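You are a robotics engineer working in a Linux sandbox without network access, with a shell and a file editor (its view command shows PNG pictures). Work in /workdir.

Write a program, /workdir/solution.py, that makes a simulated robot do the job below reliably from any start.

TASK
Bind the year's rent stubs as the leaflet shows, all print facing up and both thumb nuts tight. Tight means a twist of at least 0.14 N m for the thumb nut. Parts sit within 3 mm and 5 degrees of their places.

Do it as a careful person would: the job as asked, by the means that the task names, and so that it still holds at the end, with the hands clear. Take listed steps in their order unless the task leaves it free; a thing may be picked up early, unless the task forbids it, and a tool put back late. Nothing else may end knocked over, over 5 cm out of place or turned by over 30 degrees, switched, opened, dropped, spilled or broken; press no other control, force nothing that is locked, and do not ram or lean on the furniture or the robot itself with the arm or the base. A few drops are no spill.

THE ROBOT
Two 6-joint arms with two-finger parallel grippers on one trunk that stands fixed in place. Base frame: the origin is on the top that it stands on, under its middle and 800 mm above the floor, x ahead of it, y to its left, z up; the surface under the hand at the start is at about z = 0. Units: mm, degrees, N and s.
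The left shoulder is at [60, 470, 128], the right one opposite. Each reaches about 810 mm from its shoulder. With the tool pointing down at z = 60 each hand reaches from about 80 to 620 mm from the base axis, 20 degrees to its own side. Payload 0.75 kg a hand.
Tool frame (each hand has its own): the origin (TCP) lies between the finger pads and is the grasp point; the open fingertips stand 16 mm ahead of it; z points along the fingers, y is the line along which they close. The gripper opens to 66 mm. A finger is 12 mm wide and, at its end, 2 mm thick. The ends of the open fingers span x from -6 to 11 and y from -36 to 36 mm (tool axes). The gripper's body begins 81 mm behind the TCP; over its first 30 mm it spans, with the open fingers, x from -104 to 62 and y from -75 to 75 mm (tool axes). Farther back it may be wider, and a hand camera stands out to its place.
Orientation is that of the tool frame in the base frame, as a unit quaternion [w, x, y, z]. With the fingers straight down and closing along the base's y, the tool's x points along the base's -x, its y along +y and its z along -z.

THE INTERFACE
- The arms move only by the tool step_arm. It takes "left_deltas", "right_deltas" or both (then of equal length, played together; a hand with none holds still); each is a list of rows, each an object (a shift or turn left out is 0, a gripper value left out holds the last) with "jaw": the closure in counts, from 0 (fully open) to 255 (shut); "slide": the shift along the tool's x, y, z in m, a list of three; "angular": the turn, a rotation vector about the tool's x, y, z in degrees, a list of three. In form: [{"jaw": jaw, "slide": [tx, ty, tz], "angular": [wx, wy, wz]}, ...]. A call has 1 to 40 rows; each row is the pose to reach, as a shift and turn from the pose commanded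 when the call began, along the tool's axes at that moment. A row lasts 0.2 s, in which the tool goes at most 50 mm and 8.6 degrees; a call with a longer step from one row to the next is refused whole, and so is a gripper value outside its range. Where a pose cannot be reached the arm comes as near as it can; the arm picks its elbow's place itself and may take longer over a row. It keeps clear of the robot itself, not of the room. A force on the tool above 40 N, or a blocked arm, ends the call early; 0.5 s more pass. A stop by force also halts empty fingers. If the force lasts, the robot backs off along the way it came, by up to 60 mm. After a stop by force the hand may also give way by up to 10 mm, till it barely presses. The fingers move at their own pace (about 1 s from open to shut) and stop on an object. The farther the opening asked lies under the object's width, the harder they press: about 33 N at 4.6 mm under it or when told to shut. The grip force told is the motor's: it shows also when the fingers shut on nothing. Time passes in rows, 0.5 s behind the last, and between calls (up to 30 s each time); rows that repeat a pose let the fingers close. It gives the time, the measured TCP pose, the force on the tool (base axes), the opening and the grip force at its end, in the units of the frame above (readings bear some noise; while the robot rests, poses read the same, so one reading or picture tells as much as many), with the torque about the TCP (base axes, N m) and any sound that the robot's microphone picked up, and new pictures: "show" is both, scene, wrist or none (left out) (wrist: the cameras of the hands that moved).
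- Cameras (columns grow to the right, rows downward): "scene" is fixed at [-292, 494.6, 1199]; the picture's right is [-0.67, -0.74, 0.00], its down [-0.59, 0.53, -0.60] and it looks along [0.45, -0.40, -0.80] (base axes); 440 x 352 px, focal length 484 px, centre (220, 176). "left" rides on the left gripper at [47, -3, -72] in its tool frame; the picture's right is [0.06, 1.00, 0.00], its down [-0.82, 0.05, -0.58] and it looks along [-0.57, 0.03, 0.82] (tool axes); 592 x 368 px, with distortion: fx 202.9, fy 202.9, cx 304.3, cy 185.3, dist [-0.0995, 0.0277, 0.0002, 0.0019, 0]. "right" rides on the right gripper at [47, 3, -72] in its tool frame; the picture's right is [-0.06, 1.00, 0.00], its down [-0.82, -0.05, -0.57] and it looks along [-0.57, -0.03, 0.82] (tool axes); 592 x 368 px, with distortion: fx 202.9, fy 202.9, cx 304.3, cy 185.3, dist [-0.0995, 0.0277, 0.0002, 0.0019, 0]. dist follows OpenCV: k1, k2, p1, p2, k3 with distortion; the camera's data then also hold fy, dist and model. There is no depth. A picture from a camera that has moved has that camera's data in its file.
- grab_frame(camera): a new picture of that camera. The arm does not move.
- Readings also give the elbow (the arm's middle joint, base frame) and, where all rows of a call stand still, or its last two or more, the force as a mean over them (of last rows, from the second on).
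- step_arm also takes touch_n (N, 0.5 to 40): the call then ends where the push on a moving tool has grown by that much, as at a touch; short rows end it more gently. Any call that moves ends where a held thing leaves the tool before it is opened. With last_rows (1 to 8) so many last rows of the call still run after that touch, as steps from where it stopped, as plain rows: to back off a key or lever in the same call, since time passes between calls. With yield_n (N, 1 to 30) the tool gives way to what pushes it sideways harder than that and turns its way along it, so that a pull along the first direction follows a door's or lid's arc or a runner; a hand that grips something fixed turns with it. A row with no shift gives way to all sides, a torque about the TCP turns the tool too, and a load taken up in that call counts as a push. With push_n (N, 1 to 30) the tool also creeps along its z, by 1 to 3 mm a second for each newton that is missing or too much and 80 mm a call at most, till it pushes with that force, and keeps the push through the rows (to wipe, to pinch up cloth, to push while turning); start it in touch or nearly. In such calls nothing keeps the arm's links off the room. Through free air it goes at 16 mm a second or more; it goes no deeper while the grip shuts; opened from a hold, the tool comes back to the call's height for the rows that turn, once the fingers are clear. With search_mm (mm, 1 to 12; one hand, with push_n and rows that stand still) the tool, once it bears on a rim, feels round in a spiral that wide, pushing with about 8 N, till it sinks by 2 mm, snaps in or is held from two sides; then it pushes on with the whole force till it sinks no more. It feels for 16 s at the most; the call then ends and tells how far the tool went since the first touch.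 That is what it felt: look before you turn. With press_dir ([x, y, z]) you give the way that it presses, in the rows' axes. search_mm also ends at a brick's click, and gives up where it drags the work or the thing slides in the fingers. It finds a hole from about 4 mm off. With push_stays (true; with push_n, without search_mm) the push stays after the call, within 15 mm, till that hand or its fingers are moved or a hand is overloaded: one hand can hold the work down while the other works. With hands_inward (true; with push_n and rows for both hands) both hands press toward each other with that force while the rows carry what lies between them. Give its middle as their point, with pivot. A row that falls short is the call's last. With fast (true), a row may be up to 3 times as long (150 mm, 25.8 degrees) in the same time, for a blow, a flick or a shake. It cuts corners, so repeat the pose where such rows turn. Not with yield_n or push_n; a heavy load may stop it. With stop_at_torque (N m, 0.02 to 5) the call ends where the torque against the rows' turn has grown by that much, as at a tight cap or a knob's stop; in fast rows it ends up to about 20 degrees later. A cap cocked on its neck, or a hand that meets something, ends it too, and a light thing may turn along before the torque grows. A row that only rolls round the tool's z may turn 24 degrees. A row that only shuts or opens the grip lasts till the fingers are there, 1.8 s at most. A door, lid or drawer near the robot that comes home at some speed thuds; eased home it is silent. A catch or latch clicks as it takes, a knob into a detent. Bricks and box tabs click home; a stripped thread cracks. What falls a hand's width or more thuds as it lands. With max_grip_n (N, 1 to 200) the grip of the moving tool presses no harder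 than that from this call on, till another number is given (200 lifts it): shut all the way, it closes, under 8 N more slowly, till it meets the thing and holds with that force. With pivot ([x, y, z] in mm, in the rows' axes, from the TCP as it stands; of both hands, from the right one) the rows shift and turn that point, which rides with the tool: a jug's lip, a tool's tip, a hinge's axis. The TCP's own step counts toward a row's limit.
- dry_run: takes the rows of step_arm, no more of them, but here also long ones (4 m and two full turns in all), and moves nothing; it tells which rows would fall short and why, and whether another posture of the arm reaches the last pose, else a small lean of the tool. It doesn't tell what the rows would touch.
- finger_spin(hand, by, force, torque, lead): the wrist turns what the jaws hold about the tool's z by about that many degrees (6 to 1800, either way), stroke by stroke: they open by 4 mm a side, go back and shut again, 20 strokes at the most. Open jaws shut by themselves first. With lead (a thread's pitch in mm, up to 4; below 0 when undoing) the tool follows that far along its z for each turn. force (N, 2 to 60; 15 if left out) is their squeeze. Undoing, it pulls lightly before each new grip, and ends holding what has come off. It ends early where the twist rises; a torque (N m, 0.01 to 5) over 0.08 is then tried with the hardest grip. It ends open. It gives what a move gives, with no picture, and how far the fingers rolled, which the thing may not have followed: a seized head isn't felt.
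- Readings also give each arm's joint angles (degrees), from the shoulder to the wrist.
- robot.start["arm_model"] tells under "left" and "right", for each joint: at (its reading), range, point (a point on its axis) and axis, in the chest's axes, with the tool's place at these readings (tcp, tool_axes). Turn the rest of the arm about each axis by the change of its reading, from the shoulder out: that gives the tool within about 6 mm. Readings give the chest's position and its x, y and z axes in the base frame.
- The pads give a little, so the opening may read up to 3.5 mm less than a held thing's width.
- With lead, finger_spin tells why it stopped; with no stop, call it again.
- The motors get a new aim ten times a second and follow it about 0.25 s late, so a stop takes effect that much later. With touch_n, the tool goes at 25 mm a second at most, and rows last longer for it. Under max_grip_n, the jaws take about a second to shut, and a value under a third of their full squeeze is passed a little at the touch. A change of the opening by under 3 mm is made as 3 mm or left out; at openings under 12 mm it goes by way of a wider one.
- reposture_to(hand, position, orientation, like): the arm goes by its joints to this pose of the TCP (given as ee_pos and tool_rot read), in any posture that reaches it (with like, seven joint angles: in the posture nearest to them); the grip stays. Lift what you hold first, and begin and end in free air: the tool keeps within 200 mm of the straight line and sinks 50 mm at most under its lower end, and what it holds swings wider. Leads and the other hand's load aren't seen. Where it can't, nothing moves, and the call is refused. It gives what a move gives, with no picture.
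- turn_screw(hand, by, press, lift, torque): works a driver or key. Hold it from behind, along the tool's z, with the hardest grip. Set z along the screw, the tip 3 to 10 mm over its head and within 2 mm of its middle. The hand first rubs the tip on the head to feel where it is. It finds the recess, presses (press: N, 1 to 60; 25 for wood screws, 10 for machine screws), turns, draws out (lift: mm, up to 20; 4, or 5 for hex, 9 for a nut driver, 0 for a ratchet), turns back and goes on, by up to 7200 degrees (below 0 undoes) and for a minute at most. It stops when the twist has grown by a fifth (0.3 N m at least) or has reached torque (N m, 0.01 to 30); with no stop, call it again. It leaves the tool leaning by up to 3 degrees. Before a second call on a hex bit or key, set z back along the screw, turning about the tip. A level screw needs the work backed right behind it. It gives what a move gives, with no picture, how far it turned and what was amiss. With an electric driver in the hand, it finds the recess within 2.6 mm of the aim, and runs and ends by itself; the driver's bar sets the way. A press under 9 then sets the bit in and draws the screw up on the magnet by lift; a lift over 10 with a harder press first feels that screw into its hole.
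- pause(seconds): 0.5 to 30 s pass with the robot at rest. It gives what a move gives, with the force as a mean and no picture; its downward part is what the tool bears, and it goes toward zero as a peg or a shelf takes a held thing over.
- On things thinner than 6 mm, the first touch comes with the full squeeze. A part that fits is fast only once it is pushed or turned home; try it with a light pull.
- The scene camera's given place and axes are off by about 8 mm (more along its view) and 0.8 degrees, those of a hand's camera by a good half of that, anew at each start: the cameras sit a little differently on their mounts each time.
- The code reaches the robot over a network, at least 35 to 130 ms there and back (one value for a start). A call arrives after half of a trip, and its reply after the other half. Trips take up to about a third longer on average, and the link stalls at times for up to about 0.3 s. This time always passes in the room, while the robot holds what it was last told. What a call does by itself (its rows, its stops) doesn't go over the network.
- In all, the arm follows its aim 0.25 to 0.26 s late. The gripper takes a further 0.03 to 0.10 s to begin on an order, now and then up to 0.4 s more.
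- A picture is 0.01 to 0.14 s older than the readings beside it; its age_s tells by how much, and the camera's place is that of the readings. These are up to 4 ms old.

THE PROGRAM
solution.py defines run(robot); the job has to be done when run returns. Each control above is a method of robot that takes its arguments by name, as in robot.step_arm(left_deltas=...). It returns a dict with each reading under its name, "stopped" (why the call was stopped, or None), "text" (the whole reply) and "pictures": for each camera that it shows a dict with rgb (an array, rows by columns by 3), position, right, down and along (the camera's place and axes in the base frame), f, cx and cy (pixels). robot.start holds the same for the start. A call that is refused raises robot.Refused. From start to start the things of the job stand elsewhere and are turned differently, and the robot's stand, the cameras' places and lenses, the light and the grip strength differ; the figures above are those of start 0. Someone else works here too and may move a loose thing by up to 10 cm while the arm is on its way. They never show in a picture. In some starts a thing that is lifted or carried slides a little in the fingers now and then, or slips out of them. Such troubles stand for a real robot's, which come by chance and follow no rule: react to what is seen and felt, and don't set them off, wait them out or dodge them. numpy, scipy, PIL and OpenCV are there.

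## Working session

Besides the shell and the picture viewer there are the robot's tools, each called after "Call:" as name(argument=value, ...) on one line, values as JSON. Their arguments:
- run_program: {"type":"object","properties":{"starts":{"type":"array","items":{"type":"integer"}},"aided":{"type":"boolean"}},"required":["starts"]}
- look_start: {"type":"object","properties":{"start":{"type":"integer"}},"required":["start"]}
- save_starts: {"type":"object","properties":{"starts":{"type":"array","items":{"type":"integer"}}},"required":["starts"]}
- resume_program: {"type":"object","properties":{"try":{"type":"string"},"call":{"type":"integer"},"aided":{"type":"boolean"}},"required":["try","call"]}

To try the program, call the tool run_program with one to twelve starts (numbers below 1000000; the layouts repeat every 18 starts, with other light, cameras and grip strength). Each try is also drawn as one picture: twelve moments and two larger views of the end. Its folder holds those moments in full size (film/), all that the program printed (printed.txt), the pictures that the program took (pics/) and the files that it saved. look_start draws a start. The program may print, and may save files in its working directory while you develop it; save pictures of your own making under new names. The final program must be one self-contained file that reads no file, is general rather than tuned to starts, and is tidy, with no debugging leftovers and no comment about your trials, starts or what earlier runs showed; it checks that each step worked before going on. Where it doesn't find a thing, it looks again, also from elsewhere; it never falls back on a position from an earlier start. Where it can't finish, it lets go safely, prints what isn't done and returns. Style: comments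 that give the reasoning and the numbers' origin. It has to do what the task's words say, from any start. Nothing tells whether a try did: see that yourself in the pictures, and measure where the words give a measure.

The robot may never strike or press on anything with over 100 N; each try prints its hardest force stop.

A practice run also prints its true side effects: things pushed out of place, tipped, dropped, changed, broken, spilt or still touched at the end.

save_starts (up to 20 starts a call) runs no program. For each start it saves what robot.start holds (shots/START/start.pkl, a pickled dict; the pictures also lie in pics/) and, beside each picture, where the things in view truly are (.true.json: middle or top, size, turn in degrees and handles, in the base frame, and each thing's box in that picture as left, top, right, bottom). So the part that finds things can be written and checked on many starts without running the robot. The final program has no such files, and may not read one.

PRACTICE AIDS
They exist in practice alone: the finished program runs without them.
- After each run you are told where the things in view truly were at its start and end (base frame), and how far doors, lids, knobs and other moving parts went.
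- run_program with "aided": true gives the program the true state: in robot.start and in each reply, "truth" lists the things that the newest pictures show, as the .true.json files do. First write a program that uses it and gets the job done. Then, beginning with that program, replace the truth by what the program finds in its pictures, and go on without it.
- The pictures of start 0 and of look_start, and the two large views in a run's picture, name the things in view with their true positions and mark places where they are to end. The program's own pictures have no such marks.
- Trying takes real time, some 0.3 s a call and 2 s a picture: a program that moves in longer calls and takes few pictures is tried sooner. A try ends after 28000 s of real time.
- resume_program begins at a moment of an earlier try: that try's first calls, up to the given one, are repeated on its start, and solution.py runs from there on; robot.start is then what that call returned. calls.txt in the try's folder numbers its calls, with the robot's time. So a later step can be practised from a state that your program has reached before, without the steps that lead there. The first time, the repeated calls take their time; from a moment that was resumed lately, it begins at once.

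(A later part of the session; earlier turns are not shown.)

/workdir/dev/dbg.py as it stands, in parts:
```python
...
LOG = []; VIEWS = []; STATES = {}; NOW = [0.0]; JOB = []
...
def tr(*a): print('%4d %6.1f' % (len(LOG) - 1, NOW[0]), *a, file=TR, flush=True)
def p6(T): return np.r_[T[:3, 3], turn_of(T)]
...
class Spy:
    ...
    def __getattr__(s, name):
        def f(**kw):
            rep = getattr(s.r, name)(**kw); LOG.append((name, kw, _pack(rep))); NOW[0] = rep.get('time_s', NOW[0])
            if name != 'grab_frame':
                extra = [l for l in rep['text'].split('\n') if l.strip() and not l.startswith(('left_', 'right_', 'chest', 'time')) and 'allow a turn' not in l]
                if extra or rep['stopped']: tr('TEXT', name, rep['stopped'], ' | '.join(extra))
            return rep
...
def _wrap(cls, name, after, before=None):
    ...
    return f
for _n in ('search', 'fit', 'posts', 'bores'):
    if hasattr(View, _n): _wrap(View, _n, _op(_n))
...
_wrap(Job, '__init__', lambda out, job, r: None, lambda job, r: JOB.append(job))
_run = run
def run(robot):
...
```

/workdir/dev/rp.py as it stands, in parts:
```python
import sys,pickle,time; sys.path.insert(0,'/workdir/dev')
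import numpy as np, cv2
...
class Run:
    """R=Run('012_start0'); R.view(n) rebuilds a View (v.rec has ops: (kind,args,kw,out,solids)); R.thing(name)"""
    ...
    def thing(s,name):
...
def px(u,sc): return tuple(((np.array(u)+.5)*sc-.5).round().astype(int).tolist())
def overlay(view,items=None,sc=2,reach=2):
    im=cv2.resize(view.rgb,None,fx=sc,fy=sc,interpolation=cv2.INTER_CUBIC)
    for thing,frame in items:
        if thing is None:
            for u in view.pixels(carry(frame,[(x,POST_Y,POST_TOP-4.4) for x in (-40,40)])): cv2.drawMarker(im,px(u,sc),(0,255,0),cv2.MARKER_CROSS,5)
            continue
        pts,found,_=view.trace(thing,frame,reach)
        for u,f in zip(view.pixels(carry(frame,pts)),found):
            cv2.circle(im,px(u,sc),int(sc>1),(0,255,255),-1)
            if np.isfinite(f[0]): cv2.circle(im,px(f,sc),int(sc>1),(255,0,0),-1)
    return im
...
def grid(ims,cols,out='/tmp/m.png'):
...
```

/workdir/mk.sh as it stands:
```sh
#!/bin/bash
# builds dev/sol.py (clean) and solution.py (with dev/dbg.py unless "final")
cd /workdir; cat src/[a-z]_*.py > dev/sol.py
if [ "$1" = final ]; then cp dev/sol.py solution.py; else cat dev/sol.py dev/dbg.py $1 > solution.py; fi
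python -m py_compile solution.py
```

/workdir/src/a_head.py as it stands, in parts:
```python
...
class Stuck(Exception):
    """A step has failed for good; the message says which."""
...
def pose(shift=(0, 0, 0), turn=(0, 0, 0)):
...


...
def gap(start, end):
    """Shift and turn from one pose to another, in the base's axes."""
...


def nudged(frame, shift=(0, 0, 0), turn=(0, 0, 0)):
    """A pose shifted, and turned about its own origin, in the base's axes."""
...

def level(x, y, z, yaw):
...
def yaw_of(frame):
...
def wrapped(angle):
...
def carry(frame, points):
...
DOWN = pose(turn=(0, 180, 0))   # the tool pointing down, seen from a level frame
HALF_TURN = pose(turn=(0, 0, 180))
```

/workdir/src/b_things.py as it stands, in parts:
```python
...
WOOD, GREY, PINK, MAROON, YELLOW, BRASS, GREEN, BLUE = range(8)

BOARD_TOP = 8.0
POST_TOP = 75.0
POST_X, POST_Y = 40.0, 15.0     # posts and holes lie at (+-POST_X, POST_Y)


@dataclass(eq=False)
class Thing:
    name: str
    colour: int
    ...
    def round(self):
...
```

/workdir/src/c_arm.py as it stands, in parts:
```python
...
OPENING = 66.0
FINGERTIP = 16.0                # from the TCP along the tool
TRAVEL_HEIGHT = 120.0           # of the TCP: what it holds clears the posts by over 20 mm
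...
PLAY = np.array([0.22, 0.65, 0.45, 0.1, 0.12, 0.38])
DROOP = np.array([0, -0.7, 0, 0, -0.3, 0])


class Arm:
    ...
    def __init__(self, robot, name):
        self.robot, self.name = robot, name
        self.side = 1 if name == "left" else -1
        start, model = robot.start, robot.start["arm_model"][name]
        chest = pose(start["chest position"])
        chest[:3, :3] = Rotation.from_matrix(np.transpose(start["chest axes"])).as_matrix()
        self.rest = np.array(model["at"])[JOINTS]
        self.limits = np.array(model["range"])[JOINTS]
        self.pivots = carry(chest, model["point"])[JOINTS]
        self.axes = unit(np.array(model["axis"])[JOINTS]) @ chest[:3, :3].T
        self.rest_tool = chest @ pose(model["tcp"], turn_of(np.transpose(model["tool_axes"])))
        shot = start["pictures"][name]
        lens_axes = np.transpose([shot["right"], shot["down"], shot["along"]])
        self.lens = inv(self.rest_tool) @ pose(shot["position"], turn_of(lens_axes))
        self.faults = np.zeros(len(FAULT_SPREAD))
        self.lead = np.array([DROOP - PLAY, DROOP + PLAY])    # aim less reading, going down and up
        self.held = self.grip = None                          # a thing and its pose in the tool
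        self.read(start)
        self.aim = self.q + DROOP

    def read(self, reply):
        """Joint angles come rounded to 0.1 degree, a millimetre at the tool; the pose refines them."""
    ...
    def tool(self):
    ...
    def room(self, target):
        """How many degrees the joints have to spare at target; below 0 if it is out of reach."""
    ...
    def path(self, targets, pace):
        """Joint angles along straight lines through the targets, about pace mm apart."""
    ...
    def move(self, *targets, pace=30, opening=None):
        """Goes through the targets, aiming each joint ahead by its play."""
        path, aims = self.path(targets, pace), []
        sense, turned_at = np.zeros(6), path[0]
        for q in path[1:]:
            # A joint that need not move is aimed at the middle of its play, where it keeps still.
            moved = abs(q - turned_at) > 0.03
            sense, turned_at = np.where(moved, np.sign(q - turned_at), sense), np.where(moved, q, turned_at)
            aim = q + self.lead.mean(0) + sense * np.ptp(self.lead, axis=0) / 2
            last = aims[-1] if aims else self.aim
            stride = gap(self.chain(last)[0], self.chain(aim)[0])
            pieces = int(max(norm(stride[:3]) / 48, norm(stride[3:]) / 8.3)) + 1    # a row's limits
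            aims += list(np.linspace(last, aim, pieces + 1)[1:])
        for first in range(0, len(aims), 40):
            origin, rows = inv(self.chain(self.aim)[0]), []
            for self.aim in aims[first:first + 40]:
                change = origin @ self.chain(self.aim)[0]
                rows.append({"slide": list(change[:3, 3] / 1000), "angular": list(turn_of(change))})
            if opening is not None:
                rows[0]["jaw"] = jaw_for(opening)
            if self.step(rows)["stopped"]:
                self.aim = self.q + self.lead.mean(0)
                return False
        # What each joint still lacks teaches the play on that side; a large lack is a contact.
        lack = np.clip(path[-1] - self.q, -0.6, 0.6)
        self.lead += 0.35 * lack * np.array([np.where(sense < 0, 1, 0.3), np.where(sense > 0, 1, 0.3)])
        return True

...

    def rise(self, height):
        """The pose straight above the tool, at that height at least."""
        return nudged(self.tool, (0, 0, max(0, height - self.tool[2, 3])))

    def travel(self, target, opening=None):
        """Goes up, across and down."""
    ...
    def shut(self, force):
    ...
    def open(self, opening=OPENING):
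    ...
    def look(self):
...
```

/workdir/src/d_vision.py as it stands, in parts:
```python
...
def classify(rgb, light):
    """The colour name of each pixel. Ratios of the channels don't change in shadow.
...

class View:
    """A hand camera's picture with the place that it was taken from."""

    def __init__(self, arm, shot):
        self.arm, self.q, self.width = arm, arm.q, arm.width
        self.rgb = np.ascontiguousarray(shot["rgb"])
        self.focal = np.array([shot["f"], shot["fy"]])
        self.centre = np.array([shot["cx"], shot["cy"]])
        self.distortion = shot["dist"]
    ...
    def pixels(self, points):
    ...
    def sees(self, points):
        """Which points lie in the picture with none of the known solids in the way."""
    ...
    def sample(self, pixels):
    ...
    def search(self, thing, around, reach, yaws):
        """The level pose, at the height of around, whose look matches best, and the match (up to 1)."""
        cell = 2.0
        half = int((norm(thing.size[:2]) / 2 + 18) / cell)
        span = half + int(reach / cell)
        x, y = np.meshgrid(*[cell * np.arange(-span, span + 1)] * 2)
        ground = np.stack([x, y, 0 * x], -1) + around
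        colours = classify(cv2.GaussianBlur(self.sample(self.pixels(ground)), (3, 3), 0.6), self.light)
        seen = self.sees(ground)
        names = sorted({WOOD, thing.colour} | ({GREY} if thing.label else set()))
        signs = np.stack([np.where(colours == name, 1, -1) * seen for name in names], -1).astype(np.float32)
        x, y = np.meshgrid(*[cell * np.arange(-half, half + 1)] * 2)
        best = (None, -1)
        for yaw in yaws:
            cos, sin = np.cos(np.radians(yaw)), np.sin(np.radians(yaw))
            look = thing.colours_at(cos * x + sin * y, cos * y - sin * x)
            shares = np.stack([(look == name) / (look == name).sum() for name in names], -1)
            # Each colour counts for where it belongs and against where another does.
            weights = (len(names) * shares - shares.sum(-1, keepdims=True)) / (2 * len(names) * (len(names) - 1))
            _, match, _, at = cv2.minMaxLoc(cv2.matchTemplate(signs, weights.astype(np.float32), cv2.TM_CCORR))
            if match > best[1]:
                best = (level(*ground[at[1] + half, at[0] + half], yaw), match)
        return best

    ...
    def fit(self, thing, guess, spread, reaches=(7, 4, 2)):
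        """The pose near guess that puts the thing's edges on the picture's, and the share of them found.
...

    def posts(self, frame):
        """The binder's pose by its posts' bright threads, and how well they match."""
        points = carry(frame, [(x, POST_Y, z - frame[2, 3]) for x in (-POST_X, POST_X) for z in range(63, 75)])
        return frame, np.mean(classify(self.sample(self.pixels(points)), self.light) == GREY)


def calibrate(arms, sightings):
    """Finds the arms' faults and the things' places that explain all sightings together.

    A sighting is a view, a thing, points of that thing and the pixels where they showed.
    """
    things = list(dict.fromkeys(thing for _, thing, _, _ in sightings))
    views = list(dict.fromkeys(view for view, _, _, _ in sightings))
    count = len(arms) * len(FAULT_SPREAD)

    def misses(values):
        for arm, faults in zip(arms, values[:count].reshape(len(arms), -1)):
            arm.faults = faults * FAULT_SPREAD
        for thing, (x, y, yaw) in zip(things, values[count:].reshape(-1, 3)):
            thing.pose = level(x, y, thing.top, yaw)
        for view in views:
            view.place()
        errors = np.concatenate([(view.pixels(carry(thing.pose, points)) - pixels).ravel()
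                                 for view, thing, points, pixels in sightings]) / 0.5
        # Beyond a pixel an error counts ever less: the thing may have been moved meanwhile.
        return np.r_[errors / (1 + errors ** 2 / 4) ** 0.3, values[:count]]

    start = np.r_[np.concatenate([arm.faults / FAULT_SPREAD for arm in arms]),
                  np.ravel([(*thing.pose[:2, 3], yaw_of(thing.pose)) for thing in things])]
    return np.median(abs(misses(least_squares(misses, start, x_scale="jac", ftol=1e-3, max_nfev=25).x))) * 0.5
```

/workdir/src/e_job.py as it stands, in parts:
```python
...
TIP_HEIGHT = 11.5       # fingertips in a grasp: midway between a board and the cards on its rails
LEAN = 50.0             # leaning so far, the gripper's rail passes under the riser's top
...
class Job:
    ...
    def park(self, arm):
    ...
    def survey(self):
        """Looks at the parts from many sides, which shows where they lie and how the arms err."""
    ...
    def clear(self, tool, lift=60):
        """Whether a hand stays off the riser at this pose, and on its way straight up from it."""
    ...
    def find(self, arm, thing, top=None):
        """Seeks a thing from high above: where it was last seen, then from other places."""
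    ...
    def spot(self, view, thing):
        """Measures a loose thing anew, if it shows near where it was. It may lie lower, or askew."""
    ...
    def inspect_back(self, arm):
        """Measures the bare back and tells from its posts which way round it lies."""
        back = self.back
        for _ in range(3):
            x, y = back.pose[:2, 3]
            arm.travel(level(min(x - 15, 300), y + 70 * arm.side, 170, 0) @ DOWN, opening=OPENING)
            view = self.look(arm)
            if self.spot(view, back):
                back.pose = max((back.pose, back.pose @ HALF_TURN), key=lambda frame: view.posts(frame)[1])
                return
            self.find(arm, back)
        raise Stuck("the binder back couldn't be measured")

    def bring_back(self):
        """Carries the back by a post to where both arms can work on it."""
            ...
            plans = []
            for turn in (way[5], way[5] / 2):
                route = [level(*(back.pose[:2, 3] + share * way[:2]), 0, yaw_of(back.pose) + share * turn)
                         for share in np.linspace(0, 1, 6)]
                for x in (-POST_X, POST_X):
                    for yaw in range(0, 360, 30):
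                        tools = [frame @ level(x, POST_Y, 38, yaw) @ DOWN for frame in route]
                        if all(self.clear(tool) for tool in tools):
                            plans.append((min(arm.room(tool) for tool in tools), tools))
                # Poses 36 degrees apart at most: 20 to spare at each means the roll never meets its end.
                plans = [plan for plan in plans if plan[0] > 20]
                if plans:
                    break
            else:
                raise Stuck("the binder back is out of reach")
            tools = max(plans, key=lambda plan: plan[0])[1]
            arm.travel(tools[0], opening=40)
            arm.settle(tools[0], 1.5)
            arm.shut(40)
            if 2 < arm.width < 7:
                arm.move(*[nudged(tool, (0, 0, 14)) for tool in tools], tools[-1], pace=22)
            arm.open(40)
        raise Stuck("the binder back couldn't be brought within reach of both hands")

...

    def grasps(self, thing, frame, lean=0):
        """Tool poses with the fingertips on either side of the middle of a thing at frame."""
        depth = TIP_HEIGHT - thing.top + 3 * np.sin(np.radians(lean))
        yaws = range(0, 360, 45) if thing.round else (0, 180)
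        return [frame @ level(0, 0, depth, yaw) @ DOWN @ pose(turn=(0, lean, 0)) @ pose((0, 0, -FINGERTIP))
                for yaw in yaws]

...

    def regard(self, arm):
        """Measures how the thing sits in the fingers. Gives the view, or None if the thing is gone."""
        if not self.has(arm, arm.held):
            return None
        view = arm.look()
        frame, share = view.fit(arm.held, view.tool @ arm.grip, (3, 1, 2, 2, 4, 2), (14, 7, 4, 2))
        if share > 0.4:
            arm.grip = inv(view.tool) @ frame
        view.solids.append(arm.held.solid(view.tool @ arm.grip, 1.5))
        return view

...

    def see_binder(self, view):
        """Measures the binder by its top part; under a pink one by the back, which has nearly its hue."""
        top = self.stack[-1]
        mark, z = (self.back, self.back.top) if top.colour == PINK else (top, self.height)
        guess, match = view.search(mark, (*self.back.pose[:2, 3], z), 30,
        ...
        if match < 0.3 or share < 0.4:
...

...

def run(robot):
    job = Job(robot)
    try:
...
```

View /tmp/m.png

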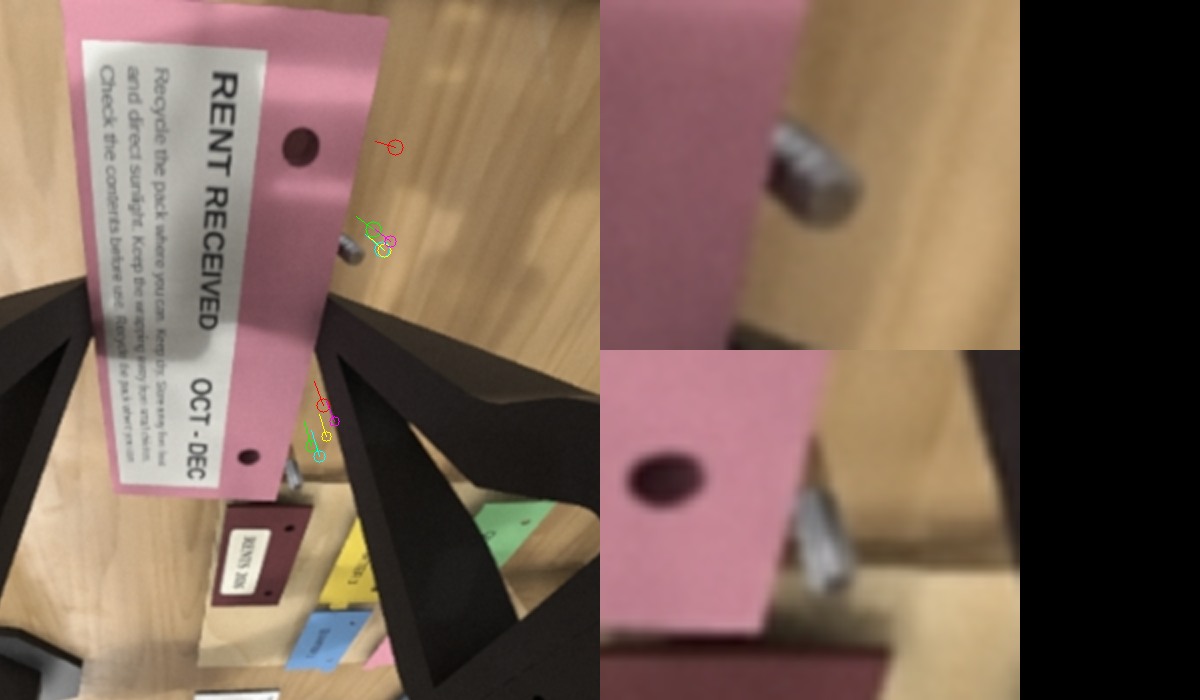

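```bash
cd /workdir && cat > dev/ed.py <<'E'
def sub(path, old, new):
    s=open('/workdir/'+path).read()
    assert s.count(old)==1,(s.count(old),old[:60])
    open('/workdir/'+path,'w').write(s.replace(old,new))
def between(path, a, b, new):
    """replaces from a up to (not including) b; b None = end"""
    s=open('/workdir/'+path).read()
    assert s.count(a)==1,(s.count(a),a)
    i=s.index(a); j=len(s) if b is None else s.index(b,i+1)
    open('/workdir/'+path,'w').write(s[:i]+new+s[j:])
A,B,C,D,E='src/a_head.py','src/b_things.py','src/c_arm.py','src/d_vision.py','src/e_job.py'
E
python - <<'EOF'
import sys; sys.path.insert(0,'dev')
from ed import *
between(D,'    def posts(self, frame):','\n\ndef calibrate','''    def tip(self, around, reach):
        """Where a post's tip shows in the level plane through around, and how clearly (up to 1)."""
        cell, half, eye = 0.25, 44, self.camera[:3, 3]
        x, y = square(cell, half + int(reach / cell))
        plane = np.stack([x, y, 0 * x], -1) + around
        red, green, blue = np.moveaxis(np.log(self.sample(self.pixels(plane)) + 2), -1, 0)
        grey = (1 - np.hypot(red - green, blue - green) / 0.4).clip(0, 0.85) * self.sees(plane)
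        # Seen from the eye, the thread's cross-sections cover a row of discs in that plane.
        depths = np.arange(12)[:, None, None]
        shrink = depths / (eye[2] - around[2] + depths)
        x, y = square(cell, half)
        away = (np.hypot(x - shrink * (eye - around)[0], y - shrink * (eye - around)[1])
                - (1 - shrink) * np.minimum(1.5 + depths, 2.5))
        rim = away.min(0) * np.exp(-away.min(0) ** 2 / 2) * (away.argmin(0) < len(depths) - 1)
        weights = rim.clip(None, 0) / rim.clip(None, 0).sum() - rim.clip(0) / rim.clip(0).sum()
        _, contrast, _, at = cv2.minMaxLoc(cv2.matchTemplate(grey, weights.astype(np.float32), cv2.TM_CCORR))
        return plane[at[1] + half, at[0] + half], contrast

    def posts(self, frame, reach):
        """The binder's pose by its two tips, and how clearly the fainter one shows."""
        tips, contrasts = zip(*[self.tip(tip, reach) for tip in carry(frame, TIPS)])
        eye, line = self.camera[:3, 3], tips[1] - tips[0]
        # Their known spacing tells how far away they are, about twice as well as the arm does.
        scale = (2 * POST_X / norm(line)) ** 0.8
        middle = eye + scale * (np.mean(tips, axis=0) - eye)
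        found = level(*middle, np.degrees(np.arctan2(line[1], line[0]))) @ pose(-TIPS.mean(0))
        return found, min(contrasts) * (abs(scale - 1) < 0.03)

    def clutter(self, thing, along):
        """On either side of a thing, the share of a finger's landing place that isn't bare wood."""
        shares = []
        for side in (-1, 1):
            points = carry(thing.pose, [(along + x, side * (thing.size[1] / 2 + y), 0)
                                        for x in range(-14, 15, 2) for y in range(5, 17)])
            points = points[self.sees(points)]
            shares.append(np.mean(classify(self.sample(self.pixels(points)), self.light) != WOOD) if len(points) else 0)
        return np.array(shares)
''')
sub(D,'''        x, y = np.meshgrid(*[cell * np.arange(-span, span + 1)] * 2)
''','''        x, y = square(cell, half + int(reach / cell))
''')
sub(D,'''        span = half + int(reach / cell)
''','')
sub(D,'x, y = np.meshgrid(*[cell * np.arange(-half, half + 1)] * 2)','x, y = square(cell, half)')
sub(D,'class View:','''def square(cell, half):
    return np.meshgrid(*[cell * np.arange(-half, half + 1)] * 2)


class View:''')
between(B,'BOARD_TOP =','\n\n@dataclass','''BOARD_TOP = 8.0
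POST_X, POST_Y = 40.0, 15.0     # posts and holes lie at (+-POST_X, POST_Y)
POST_LENGTH = 70.6              # above the back
TIPS = np.array([(x, POST_Y, POST_LENGTH) for x in (-POST_X, POST_X)])
''')

# ---- arm
between(C,'        # What each joint still lacks teaches','    def rise','''        self.lack, self.sense = path[-1] - self.q, sense
        return True

    def settle(self, target, across, height, tries=4):
        """Corrects the tool in free air till it is within so many mm of target."""
        for _ in range(tries):
            error = gap(self.tool, target)
            if norm(error[:2]) + 0.5 * abs(error[5]) < across and abs(error[2]) < height:
                return True
            if not self.move(target):
                break
            # What a joint still lacks teaches its play on that side. The wrist's lack is mostly noise.
            sides = np.array([np.where(self.sense < 0, 1, 0.3), np.where(self.sense > 0, 1, 0.3)])
            self.lead += sides * self.lack * (0.6, 0.7, 0.6, 0.2, 0.2, 0.3)
            self.lead = self.lead.clip(LEAD - PLAY - 0.2, LEAD + PLAY + 0.2)
        return False

''')
sub(C,'''self.lead = np.array([DROOP - PLAY, DROOP + PLAY])    # aim less reading, going down and up
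        self.held = self.grip = None                          # a thing and its pose in the tool''','''self.lead = LEAD.copy()
        self.lack = self.sense = None       # of each joint in the last move
        self.held = self.grip = None        # a thing and its pose in the tool''')
sub(C,'''DROOP = np.array([0, -0.7, 0, 0, -0.3, 0])
''','''DROOP = np.array([0, -0.7, 0, 0, -0.3, 0])
LEAD = np.array([DROOP - PLAY, DROOP + PLAY])       # aim less reading, going down and going up
''')

# ---- job
sub(E,"key=lambda frame: view.posts(frame)[1])","key=lambda frame: view.posts(frame, 3)[1])")
sub(E,"arm.settle(tools[0], 1.5)","arm.settle(tools[0], 2, 2)")
sub(E,"plans.append((min(arm.room(tool) for tool in tools), tools))","plans.append((min(arm.room(tool) for tool in tools), tools, route[-1]))")
sub(E,"tools = max(plans, key=lambda plan: plan[0])[1]","_, tools, end = max(plans, key=lambda plan: plan[0])")
sub(E,"tools[-1], pace=22)\n","tools[-1], pace=22)\n                back.pose = nudged(end, (0, 0, back.top))\n")
between(E,'    def grasps(self, thing, frame, lean=0):','    def regard','''    def grasps(self, arm, thing, lean=0, along=0):
        """The free tool poses with the fingertips on either side of a thing, the best first.

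        The best puts the camera at the end that will point to the arm's own side on the binder.
        """
        depth = TIP_HEIGHT - thing.top + 3 * abs(np.sin(np.radians(lean)))
        frame = level(*thing.pose[:3, 3], -90 if thing.round else yaw_of(thing.pose))
        grasps = [frame @ level(along, 0, depth, yaw + 90 - 90 * arm.side) @ DOWN @ pose(turn=(0, lean, 0))
                  @ pose((0, 0, -FINGERTIP)) for yaw in (0, 180)]
        return [grasp for grasp in grasps if arm.room(grasp) > 3 and self.clear(grasp, 10 if lean or along else 60)]

    def pinch(self, arm, thing, grasp):
        """Lowers the open fingers round the thing and shuts them; the opening tells if they have it."""
        if not arm.move(nudged(grasp, (0, 0, 14)), grasp, pace=15) or gap(grasp, arm.tool)[2] > 5.5:
            return False                               # a finger stands on something
        arm.settle(grasp, 2, 1.5, tries=3)
        arm.shut(10 if thing.size[2] < 3 else 20)      # cards are squeezed no more than they need
        if self.has(arm, thing):
            arm.held, arm.grip = thing, inv(arm.tool) @ thing.pose
            arm.grip[1, 3] = 0                         # the fingers centre it
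        else:
            arm.open()
        return arm.held is thing

    def has(self, arm, thing):
        return -4 < arm.width - thing.size[1] < 2.5

    def shift(self, arm, thing, grasp, way):
        """Lays a thing a little way off without turning it."""
        if self.pinch(arm, thing, grasp):
            arm.move(nudged(grasp, (0, 0, 6)), nudged(grasp, way + (0, 0, 6)), nudged(grasp, way), pace=12)
            arm.open()
            thing.pose, grasp = nudged(thing.pose, way), nudged(grasp, way)
        return grasp

    def draw_out(self, arm, thing):
        """Fetches a thing from beside the riser with a leaning hand and lays it where its like has lain."""
        def leaning():
            inward = [grasp for grasp in self.grasps(arm, thing, LEAN) if arm.side * grasp[1, 2] > 0]
            if not inward:
                raise Stuck(f"the {thing.name} is out of reach")
            return inward[0]
        grasp = leaning()
        others = [part.pose[:3, 3] for part in self.parts if part not in self.stack and part.pose is not None]
        ways = [frame[:3, 3] - thing.pose[:3, 3] for size, frame in self.vacated
                if size == thing.size and min(norm(frame[:3, 3] - other) for other in others) > 65]
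        # Failing that, 12 mm nearer: a card still lies well on its 40 mm rails.
        way = min((way for way in ways if way[0] < -50), key=norm, default=np.array([-12, 0, 0])) * (1, 1, 0)
        over = np.array([0, 0, thing.top - TIP_HEIGHT + 5])
        front = nudged(grasp, over + (-80, way[1], 0))
        arm.travel(nudged(front, (0, 0, 12)), opening=OPENING)
        arm.settle(front, 3, 1.5)
        arm.move(nudged(grasp, over), pace=15)
        if self.spot(self.look(arm), thing):
            grasp = self.shift(arm, thing, leaning(), way)
        else:
            thing.pose = None
        arm.move(nudged(grasp, over), front, pace=15)

    def make_room(self, arm, thing, view):
        """Where a neighbour leaves no room for a finger, takes a thing by a free end and lays it clear."""
        clutter = view.clutter(thing, 0)
        if clutter.max() < 0.12:
            return False
        along = min((-38, 38), key=lambda x: view.clutter(thing, x).max())
        grasps = [grasp for lean in (0, -10, 10, -20, 20) for grasp in self.grasps(arm, thing, lean, along)]
        if not grasps or view.clutter(thing, along).max() > clutter.max():
            return False
        self.shift(arm, thing, grasps[0], 14 * np.sign(clutter[0] - clutter[1]) * thing.pose[:3, 1])
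        return True

    def take(self, arm, thing):
        """Picks a thing up from wherever it lies now."""
        opening, shifts = min(OPENING, thing.size[1] + 18), 0
        for _ in range(8):
            if thing.pose is None:
                self.find(arm, thing)
            grasps = self.grasps(arm, thing)
            if not grasps:
                self.draw_out(arm, thing)
                continue
            # From 45 mm up and a little toward the camera the whole thing shows.
            arm.travel(grasps[0] @ pose((8, 0, -45)), opening=OPENING)
            view = self.look(arm)
            if not self.spot(view, thing):
                self.find(arm, thing)
                continue
            aimed, grasps = grasps[0], self.grasps(arm, thing)
            if not grasps or norm(gap(aimed, grasps[0])) > 12:
                continue
            if opening < OPENING:
                arm.open(opening)
            elif shifts < 2 and self.make_room(arm, thing, view):
                shifts += 1
                continue
            if self.pinch(arm, thing, grasps[0]):
                self.vacated.append((thing.size, thing.pose))
                arm.move(nudged(grasps[0], (0, 0, 30)), pace=15)
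                if self.regard(arm):
                    return
                arm.open()
        raise Stuck(f"the {thing.name} couldn't be picked up")

''')
between(E,'    def see_binder','def run(robot)','''    def find_binder(self, arm):
        """Seeks the binder by the uppermost part that covers it."""
        top = [part for part in self.stack if part.colour != GREY][-1]
        top.pose = self.back.pose
        before = yaw_of(self.back.pose)
        self.find(arm, top, self.height)
        self.back.pose = level(*top.pose[:2, 3], self.back.top, before + wrapped(2 * (yaw_of(top.pose) - before)) / 2)

    def thread(self, arm, part):
        """Lowers the held part over both posts onto the stack and lets go. False if it was lost."""
        thickness, narrow = part.size[2], part.size[1] < 30
        holes = np.array([(x, 0 if narrow else POST_Y, -thickness) for x in (-POST_X, POST_X)])

        def tool_at(height):
            """The tool when the part's holes are so far above the tips."""
            return self.back.pose @ pose(TIPS[0] - holes[0] + (0, 0, height)) @ inv(arm.grip)

        def lookout():
            """Where both tips show between the part and the fingers."""
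            tool, (along, across) = tool_at(14), self.back.pose[:3, :2].T
            if narrow:
                return nudged(tool, turn=(0, 0, 80 * arm.side)) @ pose((-38, 0, 0))
            return nudged(tool, 25 * np.sign(along @ tool[:3, 0]) * along - 32 * across)

        arm.travel(lookout())
        for _ in range(10):
            arm.move(tool_at(14) if norm(gap(arm.tool, tool_at(0))) < 12 else lookout(), lookout())
            view = self.regard(arm)
            if view is None:
                return False
            frame, contrast = view.posts(self.back.pose, 9)
            if contrast < 0.12:
                self.find_binder(arm)
                arm.travel(lookout())
                continue
            self.back.pose = frame
            arm.move(tool_at(12), tool_at(4), pace=20)
            arm.settle(tool_at(3), 0.9, 2)
            arm.look()
            arm.move(tool_at(-6), pace=2)
            view = self.regard(arm)
            if view is None:
                return False
            sunk = POST_LENGTH - carry(inv(self.back.pose) @ view.tool @ arm.grip, holes)[:, 2]
            print(part.name, sunk)
            if sunk.min() > 2.5:
                break
        else:
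            raise Stuck(f"the {part.name} wouldn't go over the posts")
        below = FINGERTIP - arm.grip[2, 3] - thickness      # of the fingertips under the part
        arm.move(tool_at(self.height - self.back.top - POST_LENGTH + max(below, 0) + 1.5), pace=6)
        self.regard(arm)
        arm.open()
        self.stack.append(part)
        arm.move(arm.rise(TRAVEL_HEIGHT), pace=20)
        arm.look().fit(part, self.back.pose @ pose((0, TIPS[0, 1] - holes[0, 1], self.height - self.back.top)), (3, 3, 3, 2, 2, 3))
        return True

    def work(self):
        self.survey()
        self.bring_back()
        for part in self.parts:
            self.add(part)

    def add(self, part):
        arm = self.arms[int(part.side < 0)]
        self.take(arm, part)
        self.thread(arm, part)
        self.park(arm)


''')
sub('dev/dbg.py',"and 'allow a turn' not in l]","and 'allow a turn' not in l and 'stops so far' not in l]")
sub('dev/dbg.py',"for _n in ('search', 'fit', 'posts', 'bores'):","""_wrap(View, 'clutter', lambda out, v, t, a: tr('   clutter', a, out))
for _n in ('search', 'fit', 'posts', 'bores'):""")
sub('dev/rp.py',"[(x,POST_Y,POST_TOP-4.4) for x in (-40,40)]","TIPS")
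between('dev/dbg.py','_run = run',None,'''_print = print
def print(*a, **k):
    _print(*a, **k)
    if 'file' not in k: tr('PRINT', *a)
def _restore(job, robot):
    """on resume: finds the earlier run by its robot time and loads the job's state"""
    t = robot.start['time_s']
    for key, (name, call, blob, start) in RESUME.items():
        if abs(key[0] - t) < 3 and np.allclose(key[1], robot.start['left_ee_pos'] + robot.start['right_ee_pos'], atol=3): break
    else: raise SystemError('no state for %s' % t)
    arms, poses, n, rest = pickle.loads(blob)
    for arm, d in zip(job.arms, arms): arm.__dict__.update(d); arm.read(robot.start)
    for th, p in zip([job.back] + job.parts, poses): th.pose = p
    job.stack = ([job.back] + job.parts)[:n]; job.__dict__.update(rest)
    job.survey = lambda: None
    if name != 'bring_back': job.bring_back = lambda: None
    add = job.add; job.add = lambda part: part in job.stack or add(part)
_run = run
def run(robot):
    spy = Spy(robot)
    if robot.start['time_s'] > 1:
        spy.start = min(RESUME.items(), key=lambda kv: abs(kv[0][0] - robot.start['time_s']))[1][3]; LOG[0] = ('start', {}, spy.start)
        _wrap(Job, '__init__', lambda out, job, r: _restore(job, robot))
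    try:
        _run(spy)
    finally:
        pickle.dump((LOG, VIEWS, STATES), open('log.pkl', 'wb')); print('cpu %.0f' % time.process_time())
''')
EOF
cat > dev/res.py <<'E'
# res.py RUN[:stagecount] ... -> dev/resume.py with the states; prints the call numbers
import sys,pickle,base64,zlib; sys.path.insert(0,'/workdir/dev')
out={}
for a in sys.argv[1:]:
    run,k=a.split(':'); L,V,S=pickle.load(open(f'/workdir/runs/{run}/log.pkl','rb'))
    t,(name,call,blob)=list(S.items())[int(k)]; rep=L[call][2]
    out[(t,tuple(rep['left_ee_pos']+rep['right_ee_pos']))]=(name,call,blob,L[0][2]); print(run,name,'call',call,'t',t)
open('/workdir/dev/resume.py','w').write('import base64,zlib\nRESUME=pickle.loads(zlib.decompress(base64.b64decode(%r)))\n'%base64.b64encode(zlib.compress(pickle.dumps(out))))
E
./mk.sh && python - <<'E'
import sys; sys.path.insert(0,'dev')
from rp import *
for run in ('012_start0','012_start14'):
  R=Run(run)
  for n in (20,23):
    v=R.view(n); F=[o for o in v.rec['ops'] if o[0]=='fit'][0][3][0]
    for G in (F,F@HALF_TURN):
        f,c=v.posts(G,3); print(n,p6(inv(G)@f),c,[round(v.tip(t,3)[1],2) for t in carry(G,TIPS)])
  for n in (24,26 if run.endswith('t0') else 30):
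    v=R.view(n); t=R.thing('pink stub block'); t.pose=v.rec['ops'][1][3][0]
    print([v.clutter(t,a) for a in (-38,0,38)],[p6(g) for g in R.job.grasps(v.arm,t)][:1],p6(v.tool))
v=R.view(33,True); B=R.V[24]['back']; t=time.time(); f,c=v.posts(B,9); print(p6(inv(B)@f),c,time.time()-t)
E
```

```text
20 [-5.79  2.2   9.44 -0.05  0.03 -3.46] 0.0 [0.0, 0.05]
20 [ 0.3  -0.18 -4.22  0.05 -0.03  0.85] 0.3829476535320282 [0.38, 0.57]
23 [-4.73  0.46  2.29 -0.05  0.06 -4.18] 0.0 [0.0, 0.05]
23 [ 0.81 -0.16 -3.61  0.04 -0.06  1.36] 0.4349929690361023 [0.43, 0.58]
[array([0.  , 0.77]), array([0.  , 0.73]), array([0., 0.])] [array([393.04, 315.89,  29.  , 126.75, 127.81,  -0.  ])] [394.03 325.7   71.93 126.98 127.52   0.11]
[array([0.61, 0.  ]), array([0.5, 0. ]), array([0.46, 0.  ])] [array([373.88, 314.17,  28.39, 125.14, 129.38,  -0.  ])] [ 373.06  322.83   70.4  -125.29 -129.07    0.24]
20 [-0.02  1.08 -0.78 -0.13  0.    0.41] 0.6494932770729065 [0.74, 0.65]
20 [ 2.43  7.11 -6.73  0.13 -0.    2.89] -0.0 [0.01, -0.0]
23 [-2.76 -0.96 -5.99 -0.01 -0.03  5.12] 0.0 [0.03, 0.0]
23 [-4.16 -4.79  6.65  0.01  0.03 -1.41] 0.0 [0.6, 0.0]
[array([0.  , 0.83]), array([0.  , 0.75]), array([0., 0.])] [array([356.11, 331.3 ,  28.28, 116.93, 136.85,  -0.  ])] [356.05 340.2   73.34 117.36 136.45  -0.34]
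[array([0.16, 0.  ]), array([0.25, 0.  ]), array([0.34, 0.  ])] [array([341.37, 327.83,  28.45, 118.07, 135.86,  -0.  ])] [338.93 334.49  75.83 117.53 135.15  -0.13]
[-1.45  0.82 -0.08  0.01  0.03 -0.35] 0.32581427693367004 0.04398226737976074
```

```bash
cd /workdir && cat >> dev/rp.py <<'E'
def tipcrops(v,G,reach,sc=6,h=22):
    ims=[]
    for t in carry(G,TIPS):
        p,c=v.tip(t,reach); u=v.pixels(t); o=np.round(u).astype(int)-h
        im=cv2.getRectSubPix(v.rgb,(2*h+1,2*h+1),tuple((o+h).astype(float))); im=cv2.resize(im,None,fx=sc,fy=sc,interpolation=cv2.INTER_CUBIC)
        cv2.drawMarker(im,px(u-o,sc),(0,255,255),cv2.MARKER_CROSS,5)
        a=np.radians(np.arange(0,360,15)); pts=np.concatenate([p+np.c_[r*np.cos(a),r*np.sin(a),0*a-d] for r,d in ((1.5,0),(2.5,1),(2.5,14))])
        cv2.polylines(im,[cv2.convexHull(np.array([px(q-o,sc) for q in v.pixels(pts)]))],True,(0,255,0),1)
        cv2.putText(im,'v%d %.2f'%(v.rec['n'],c),(2,12),0,.45,(255,255,0)); ims.append(im)
    return ims
E
python - <<'E'
import sys; sys.path.insert(0,'dev')
from rp import *
ims=[]
for run,fl in (('012_start0',1),('012_start14',0)):
  R=Run(run)
  for n in (20,23):
    v=R.view(n); F=[o for o in v.rec['ops'] if o[0]=='fit'][0][3][0]
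    ims+=tipcrops(v,F@HALF_TURN if fl or n==23 else F,3)
grid(ims,4)
E
```

```text
(no output)
```

View /tmp/m.png

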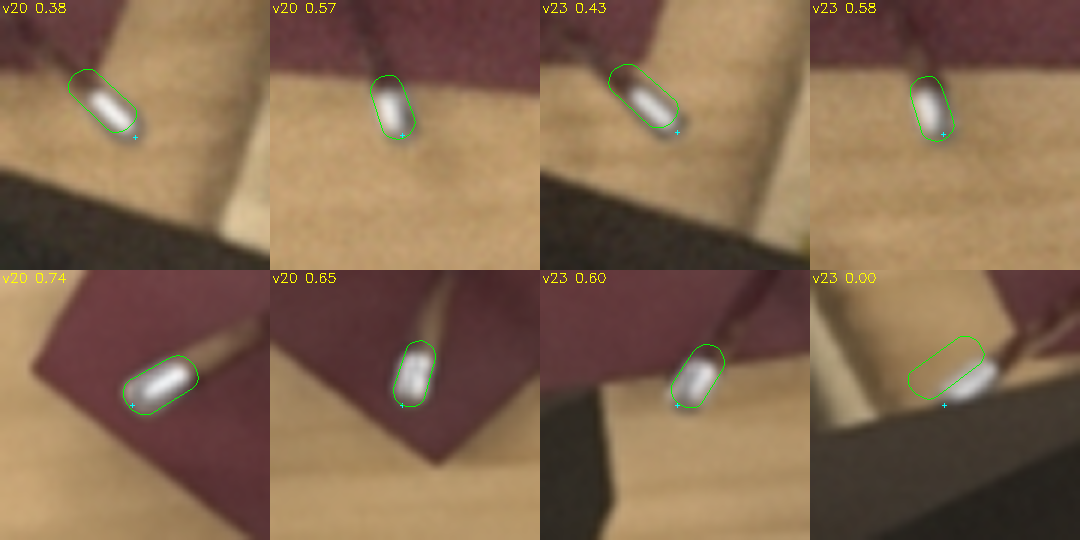

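```bash
cd /workdir && python - <<'EOF'
import sys; sys.path.insert(0,'dev')
from ed import *
sub(D,'''        return plane[at[1] + half, at[0] + half], contrast
''','''        found = plane[at[1] + half, at[0] + half]
        # Where a finger cuts the post off, it would seem to end there.
        return found, contrast * self.sees(found + np.array([(3.5, 0, 0), (-3.5, 0, 0), (0, 3.5, 0), (0, -3.5, 0)])).all()
''')
sub(D,'for y in range(5, 17)','for y in range(5, 14)')
sub(E,'y + 70 * arm.side, 170','y, 170')
sub(E,'''                back.pose = max((back.pose, back.pose @ HALF_TURN), key=lambda frame: view.posts(frame, 3)[1])
''','''                back.pose = max((back.pose, back.pose @ HALF_TURN),
                                key=lambda frame: sum(view.tip(tip, 3)[1] for tip in carry(frame, TIPS)))
''')
sub(E,'14 * np.sign(clutter[0]','11 * np.sign(clutter[0]')
sub(E,"opening, shifts = min(OPENING, thing.size[1] + 18), 0","shifts = 0")
sub(E,'''            if opening < OPENING:
                arm.open(opening)
            elif shifts < 2 and self''','''            if thing.size[1] > 30 and shifts < 2 and self''')
sub(E,'''        if not arm.move(nudged(grasp, (0, 0, 14)), grasp, pace=15) or gap''','''        arm.open(thing.size[1] + 10)
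        if not arm.move(nudged(grasp, (0, 0, 14)), grasp, pace=15) or gap''')
EOF
./mk.sh
```

```text
(no output)
```

Call:
run_program(starts=[0,14,4])

```text
start 0: the program ran to its end; ended at 261 s after 138 calls; force stops 0; side effects: binder stubs pink is still touched; picture: runs/013_start0/film.png
truly, at the start (base frame, mm): binder back middle [264.0, -3.0, 37.0], turned -99.0 degrees; stub block middle [391.0, 313.0, 14.0], turned -89.0 degrees; divider middle [358.0, -339.0, 16.0], turned -96.0 degrees; stub block middle [309.0, 176.0, 14.0], turned -89.0 degrees; divider middle [290.0, -195.0, 16.0], turned -96.0 degrees; stub block middle [392.0, 177.0, 14.0], turned -89.0 degrees; divider middle [373.0, -204.0, 16.0], turned -96.0 degrees; stub block middle [308.0, 312.0, 14.0], turned -89.0 degrees; divider middle [276.0, -330.0, 16.0], turned -96.0 degrees; binder cover middle [208.0, -181.0, 17.0], turned -96.0 degrees; clamp bar middle [225.0, 312.0, 17.0], turned -89.0 degrees; thumb nut middle [223.0, 225.0, 15.0], turned 172.0 degrees; thumb nut middle [226.0, 157.0, 15.0], turned -89.0 degrees; divider board middle [283.0, -260.0, 8.0], turned -96.0 degrees; stub board middle [308.0, 242.0, 8.0], turned -89.0 degrees; binder leaflet middle [631.0, -6.0, 268.0], turned -89.0 degrees
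truly, at the end (base frame, mm): binder back middle [201.0, -2.0, 37.0], turned -93.0 degrees; stub block middle [169.0, 30.0, 93.0], turned -96.0 degrees; divider middle [358.0, -339.0, 16.0], turned -96.0 degrees; stub block middle [309.0, 176.0, 14.0], turned -89.0 degrees; divider middle [290.0, -195.0, 16.0], turned -96.0 degrees; stub block middle [392.0, 177.0, 14.0], turned -89.0 degrees; divider middle [373.0, -204.0, 16.0], turned -96.0 degrees; stub block middle [308.0, 312.0, 14.0], turned -89.0 degrees; divider middle [276.0, -330.0, 16.0], turned -96.0 degrees; binder cover middle [208.0, -181.0, 17.0], turned -96.0 degrees; clamp bar middle [225.0, 312.0, 17.0], turned -89.0 degrees; thumb nut middle [223.0, 225.0, 15.0], turned 172.0 degrees; thumb nut middle [226.0, 157.0, 15.0], turned -89.0 degrees; divider board middle [283.0, -260.0, 8.0], turned -96.0 degrees; stub board middle [308.0, 242.0, 8.0], turned -89.0 degrees; receipt pad middle [265.0, -571.0, 3.0], turned -86.0 degrees
truly, parts that move: postage label printer print button slides from 0 (shut) to 2 (open) mm: -0 at the start, -0 to -0 on the way, -0 at the end; punch waste drawer slides from 0 (shut) to 120 (open) mm: 0 at the start, 0 to 0 on the way, 0 at the end
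the pink stub block wouldn't go over the posts
cpu 29

start 14: the program ran to its end; ended at 258 s after 145 calls; force stops 0; side effects: binder stubs pink is still touched; picture: runs/013_start14/film.png
truly, at the start (base frame, mm): binder back middle [334.0, 11.0, 37.0], turned 49.0 degrees; stub block middle [351.0, 329.0, 14.0], turned -81.0 degrees; divider middle [454.0, -307.0, 16.0], turned -80.0 degrees; stub block middle [290.0, 182.0, 14.0], turned -81.0 degrees; divider middle [349.0, -187.0, 16.0], turned -80.0 degrees; stub block middle [372.0, 195.0, 14.0], turned -81.0 degrees; divider middle [431.0, -173.0, 16.0], turned -80.0 degrees; stub block middle [269.0, 316.0, 14.0], turned -81.0 degrees; divider middle [372.0, -321.0, 16.0], turned -80.0 degrees; binder cover middle [266.0, -196.0, 17.0], turned -80.0 degrees; clamp bar middle [187.0, 303.0, 17.0], turned -81.0 degrees; thumb nut middle [203.0, 204.0, 15.0], turned -81.0 degrees; thumb nut middle [216.0, 166.0, 15.0], turned -1.0 degrees; divider board middle [360.0, -251.0, 8.0], turned -80.0 degrees; stub board middle [280.0, 247.0, 8.0], turned -81.0 degrees; binder leaflet middle [580.0, 46.0, 268.0], turned -80.0 degrees
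truly, at the end (base frame, mm): binder back middle [204.0, -23.0, 37.0], turned -80.0 degrees; stub block middle [166.0, 16.0, 91.0], turned -78.0 degrees; divider middle [454.0, -307.0, 16.0], turned -80.0 degrees; stub block middle [290.0, 182.0, 14.0], turned -81.0 degrees; divider middle [349.0, -187.0, 16.0], turned -80.0 degrees; stub block middle [372.0, 195.0, 14.0], turned -81.0 degrees; divider middle [431.0, -173.0, 16.0], turned -80.0 degrees; stub block middle [269.0, 316.0, 14.0], turned -81.0 degrees; divider middle [372.0, -321.0, 16.0], turned -80.0 degrees; binder cover middle [266.0, -196.0, 17.0], turned -80.0 degrees; clamp bar middle [187.0, 303.0, 17.0], turned -81.0 degrees; thumb nut middle [203.0, 204.0, 15.0], turned -81.0 degrees; thumb nut middle [216.0, 166.0, 15.0], turned -1.0 degrees; divider board middle [360.0, -251.0, 8.0], turned -80.0 degrees; stub board middle [280.0, 247.0, 8.0], turned -81.0 degrees; receipt pad middle [357.0, -564.0, 3.0], turned -78.0 degrees
truly, parts that move: punch waste drawer slides from 0 (shut) to 120 (open) mm: 0 at the start, 0 to 0 on the way, 0 at the end; top left bench drawer slides from 0 (shut) to 450 (open) mm: 0 at the start, 0 to 0 on the way, 0 at the end; postage label printer print button slides from 0 (shut) to 2 (open) mm: -0 at the start, -0 to -0 on the way, -0 at the end
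the pink stub block wouldn't go over the posts
cpu 30

start 4: the program ran to its end; ended at 249 s after 140 calls; force stops 0; side effects: binder stubs pink is still touched; picture: runs/013_start4/film.png
truly, at the start (base frame, mm): binder back middle [268.0, 31.0, 37.0], turned 122.0 degrees; stub block middle [370.0, 341.0, 14.0], turned -87.0 degrees; divider middle [401.0, -276.0, 16.0], turned -81.0 degrees; stub block middle [293.0, 201.0, 14.0], turned -87.0 degrees; divider middle [298.0, -154.0, 16.0], turned -81.0 degrees; stub block middle [376.0, 205.0, 14.0], turned -87.0 degrees; divider middle [380.0, -141.0, 16.0], turned -81.0 degrees; stub block middle [261.0, 387.0, 14.0], turned 84.0 degrees; divider middle [319.0, -289.0, 16.0], turned -81.0 degrees; binder cover middle [215.0, -163.0, 17.0], turned -81.0 degrees; clamp bar middle [204.0, 334.0, 17.0], turned -87.0 degrees; thumb nut middle [208.0, 234.0, 15.0], turned -87.0 degrees; thumb nut middle [211.0, 179.0, 15.0], turned -87.0 degrees; divider board middle [308.0, -219.0, 8.0], turned -81.0 degrees; stub board middle [290.0, 267.0, 8.0], turned -87.0 degrees; binder leaflet middle [618.0, 66.0, 268.0], turned -87.0 degrees
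truly, at the end (base frame, mm): binder back middle [210.0, 20.0, 37.0], turned -85.0 degrees; stub block middle [176.0, 40.0, 90.0], turned -85.0 degrees; divider middle [401.0, -276.0, 16.0], turned -81.0 degrees; stub block middle [293.0, 201.0, 14.0], turned -87.0 degrees; divider middle [298.0, -154.0, 16.0], turned -81.0 degrees; stub block middle [376.0, 205.0, 14.0], turned -87.0 degrees; divider middle [380.0, -141.0, 16.0], turned -81.0 degrees; stub block middle [261.0, 387.0, 14.0], turned 84.0 degrees; divider middle [319.0, -289.0, 16.0], turned -81.0 degrees; binder cover middle [215.0, -163.0, 17.0], turned -81.0 degrees; clamp bar middle [204.0, 334.0, 17.0], turned -87.0 degrees; thumb nut middle [208.0, 234.0, 15.0], turned -87.0 degrees; thumb nut middle [211.0, 179.0, 15.0], turned -87.0 degrees; divider board middle [308.0, -219.0, 8.0], turned -81.0 degrees; stub board middle [290.0, 267.0, 8.0], turned -87.0 degrees; receipt pad middle [274.0, -547.0, 3.0], turned -84.0 degrees
truly, parts that move: postage label printer print button slides from 0 (shut) to 2 (open) mm: -0 at the start, -0 to -0 on the way, -0 at the end; punch waste drawer slides from 0 (shut) to 120 (open) mm: 0 at the start, 0 to 0 on the way, 0 at the end; top left bench drawer slides from 0 (shut) to 450 (open) mm: 0 at the start, 0 to 0 on the way, 0 at the end
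the pink stub block wouldn't go over the posts
cpu 29
```

```bash
cd /workdir && sed -n '/== add/,$p' runs/013_start0/trace.txt | head -n 42 | cut -c1-170; python - <<'E'
import sys; sys.path.insert(0,'dev')
from rp import *
ims=[]
for run in ('013_start0','013_start14','013_start4'):
  R=Run(run)
  ns=[r['n'] for r in R.V if any(o[0]=='posts' for o in r['ops'])][:2]
  for n in ns:
    v=R.view(n,True); F=v.rec['ops'][-1][1][0]
    ims+=tipcrops(v,F,9,sc=4,h=30)
grid(ims,4)
E
```

```text
  53  110.5 == add ['pink stub block']
  53  110.5 == take ['left', 'pink stub block']
  54  113.5    move l [394. 325.  72.] err [-0.86  1.38 -0.98 -0.11  0.06 -0.25] F [0.2, -1.3, 2.6] w 65.9 
  55  113.5 v22 search pink stub block [394.06 316.5  -89.58] match 0.80
  55  113.5 v22 fit pink stub block z 20.1 d [ 0.38 -0.91  1.37 -0.03  0.15  0.16] share 1.00
  55  113.5    clutter 0 [0.   0.67]
  55  113.5    clutter -38 [0.   0.66]
  55  113.5    clutter 38 [0. 0.]
  55  113.5    clutter 38 [0. 0.]
  57  116.8    move l [394. 278.  29.] err [-1.49  0.68 -0.47 -0.2  -0.13 -0.01] F [1.3, 0.3, 2.9] w 62.1 
  58  118.2    shut 51.5
  59  119.4    move l [383. 278.  29.] err [-1.69  1.1  -0.48 -0.14  0.02  0.  ] F [1.7, -0.8, 2.0] w 51.5 
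  61  123.1    move l [382. 324.  74.] err [-0.09  1.74  0.06 -0.18 -0.04 -0.02] F [2.3, -1.0, 3.1] w 65.6 
  62  123.1 v23 search pink stub block [382.15 316.01 -89.43] match 0.86
  62  123.1 v23 fit pink stub block z 19.7 d [ 0.48 -0.57 -0.36 -0.04  0.06 -1.49] share 1.00
  62  123.1    clutter 0 [0. 0.]
  64  126.1    move l [382. 316.  29.] err [-0.85  0.7   0.37 -0.1   0.13  0.2 ] F [1.8, 0.5, 4.0] w 62.6 
  65  127.5    shut 51.2
  66  129.2    move l [382. 316.  59.] err [-2.2   0.54 -0.56  0.02  0.39 -0.03] F [-0.5, 0.0, -4.5] w 51.2 
  67  129.2 v24 fit pink stub block z 50.1 d [ 0.1   0.27  0.15 -0.01 -0.12  0.11] share 1.00
  67  129.2 == thread ['left', 'pink stub block']
  68  133.2    move l [172.  27. 109.] err [-1.48  1.87 -2.73  0.68 -0.11 -0.02] F [0.6, 1.6, 1.3] w 51.2 
  69  134.1    move l [172.  27. 109.] err [-0.37 -0.02 -2.5   0.03 -0.08  0.03] F [-0.3, -1.1, -3.8] w 51.2 
  70  134.1 v25 fit pink stub block z 98.4 d [-0.02 -0.04  0.07  0.19 -0.01 -0.01] share 0.91
  70  134.1 v25 posts d [ 0.18 -2.82 -1.    0.1  -0.01 -0.58] 0.0
  70  134.1 == find ['left', 'binder back', 4.4]
  71  138.3    move l [183.  -1. 220.] err [ 0.34  0.75 -3.95  0.51 -0.13 -0.12] F [-2.1, 8.7, -4.0] w 51.2 
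  72  138.3 v26 search binder back [ 219.11 -200.67   84.  ] match 0.26
  73  141.3    move l [210. 200. 220.] err [-0.44 -0.22  0.6  -0.39 -0.49  0.07] F [2.2, -6.7, 1.2] w 51.2 
  74  141.3 v27 search binder back [202.   2.  84.] match 0.85
  75  145.8    move l [173.  31. 108.] err [-1.1   0.68 -0.09  0.17  0.09 -0.23] F [0.2, -2.1, 2.3] w 51.2 
  76  146.6    move l [173.  31. 108.] err [ 0.32  0.86 -0.7   0.13 -0.3   0.32] F [-2.2, 6.4, -0.9] w 51.2 
  77  146.6 v28 fit pink stub block z 99.1 d [ 0.04  0.01  0.09  0.09  0.04 -0.03] share 0.96
  77  146.6 v28 posts d [ 1.88 -2.54  1.12  0.    0.    1.15] 0.0
  77  146.6 == find ['left', 'binder back', 4.4]
  78  151.1    move l [182.   2. 220.] err [ 0.05  0.24 -3.97  0.47  0.09 -0.09] F [-2.6, 9.8, -5.7] w 51.2 
  79  151.1 v29 search binder back [ 220. -198.   84.] match 0.25
  80  154.1    move l [210. 200. 220.] err [-0.52  1.58  0.6  -0.17 -0.21 -0.01] F [2.5, -6.5, 2.2] w 51.2 
  81  154.1 v30 search binder back [200.   0.  84.] match 0.82
  82  158.5    move l [171.  29. 107.] err [ 0.    0.91 -1.6   0.02 -0.1  -0.3 ] F [0.1, -1.9, 3.0] w 51.2 
  83  159.3    move l [171.  29. 107.] err [-0.3   2.18 -3.11  0.49  0.05  0.07] F [-1.1, 7.3, -2.0] w 51.2 
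  84  159.3 v31 fit pink stub block z 96.6 d [-0.   -0.   -0.03 -0.12 -0.    0.01] share 0.90
```

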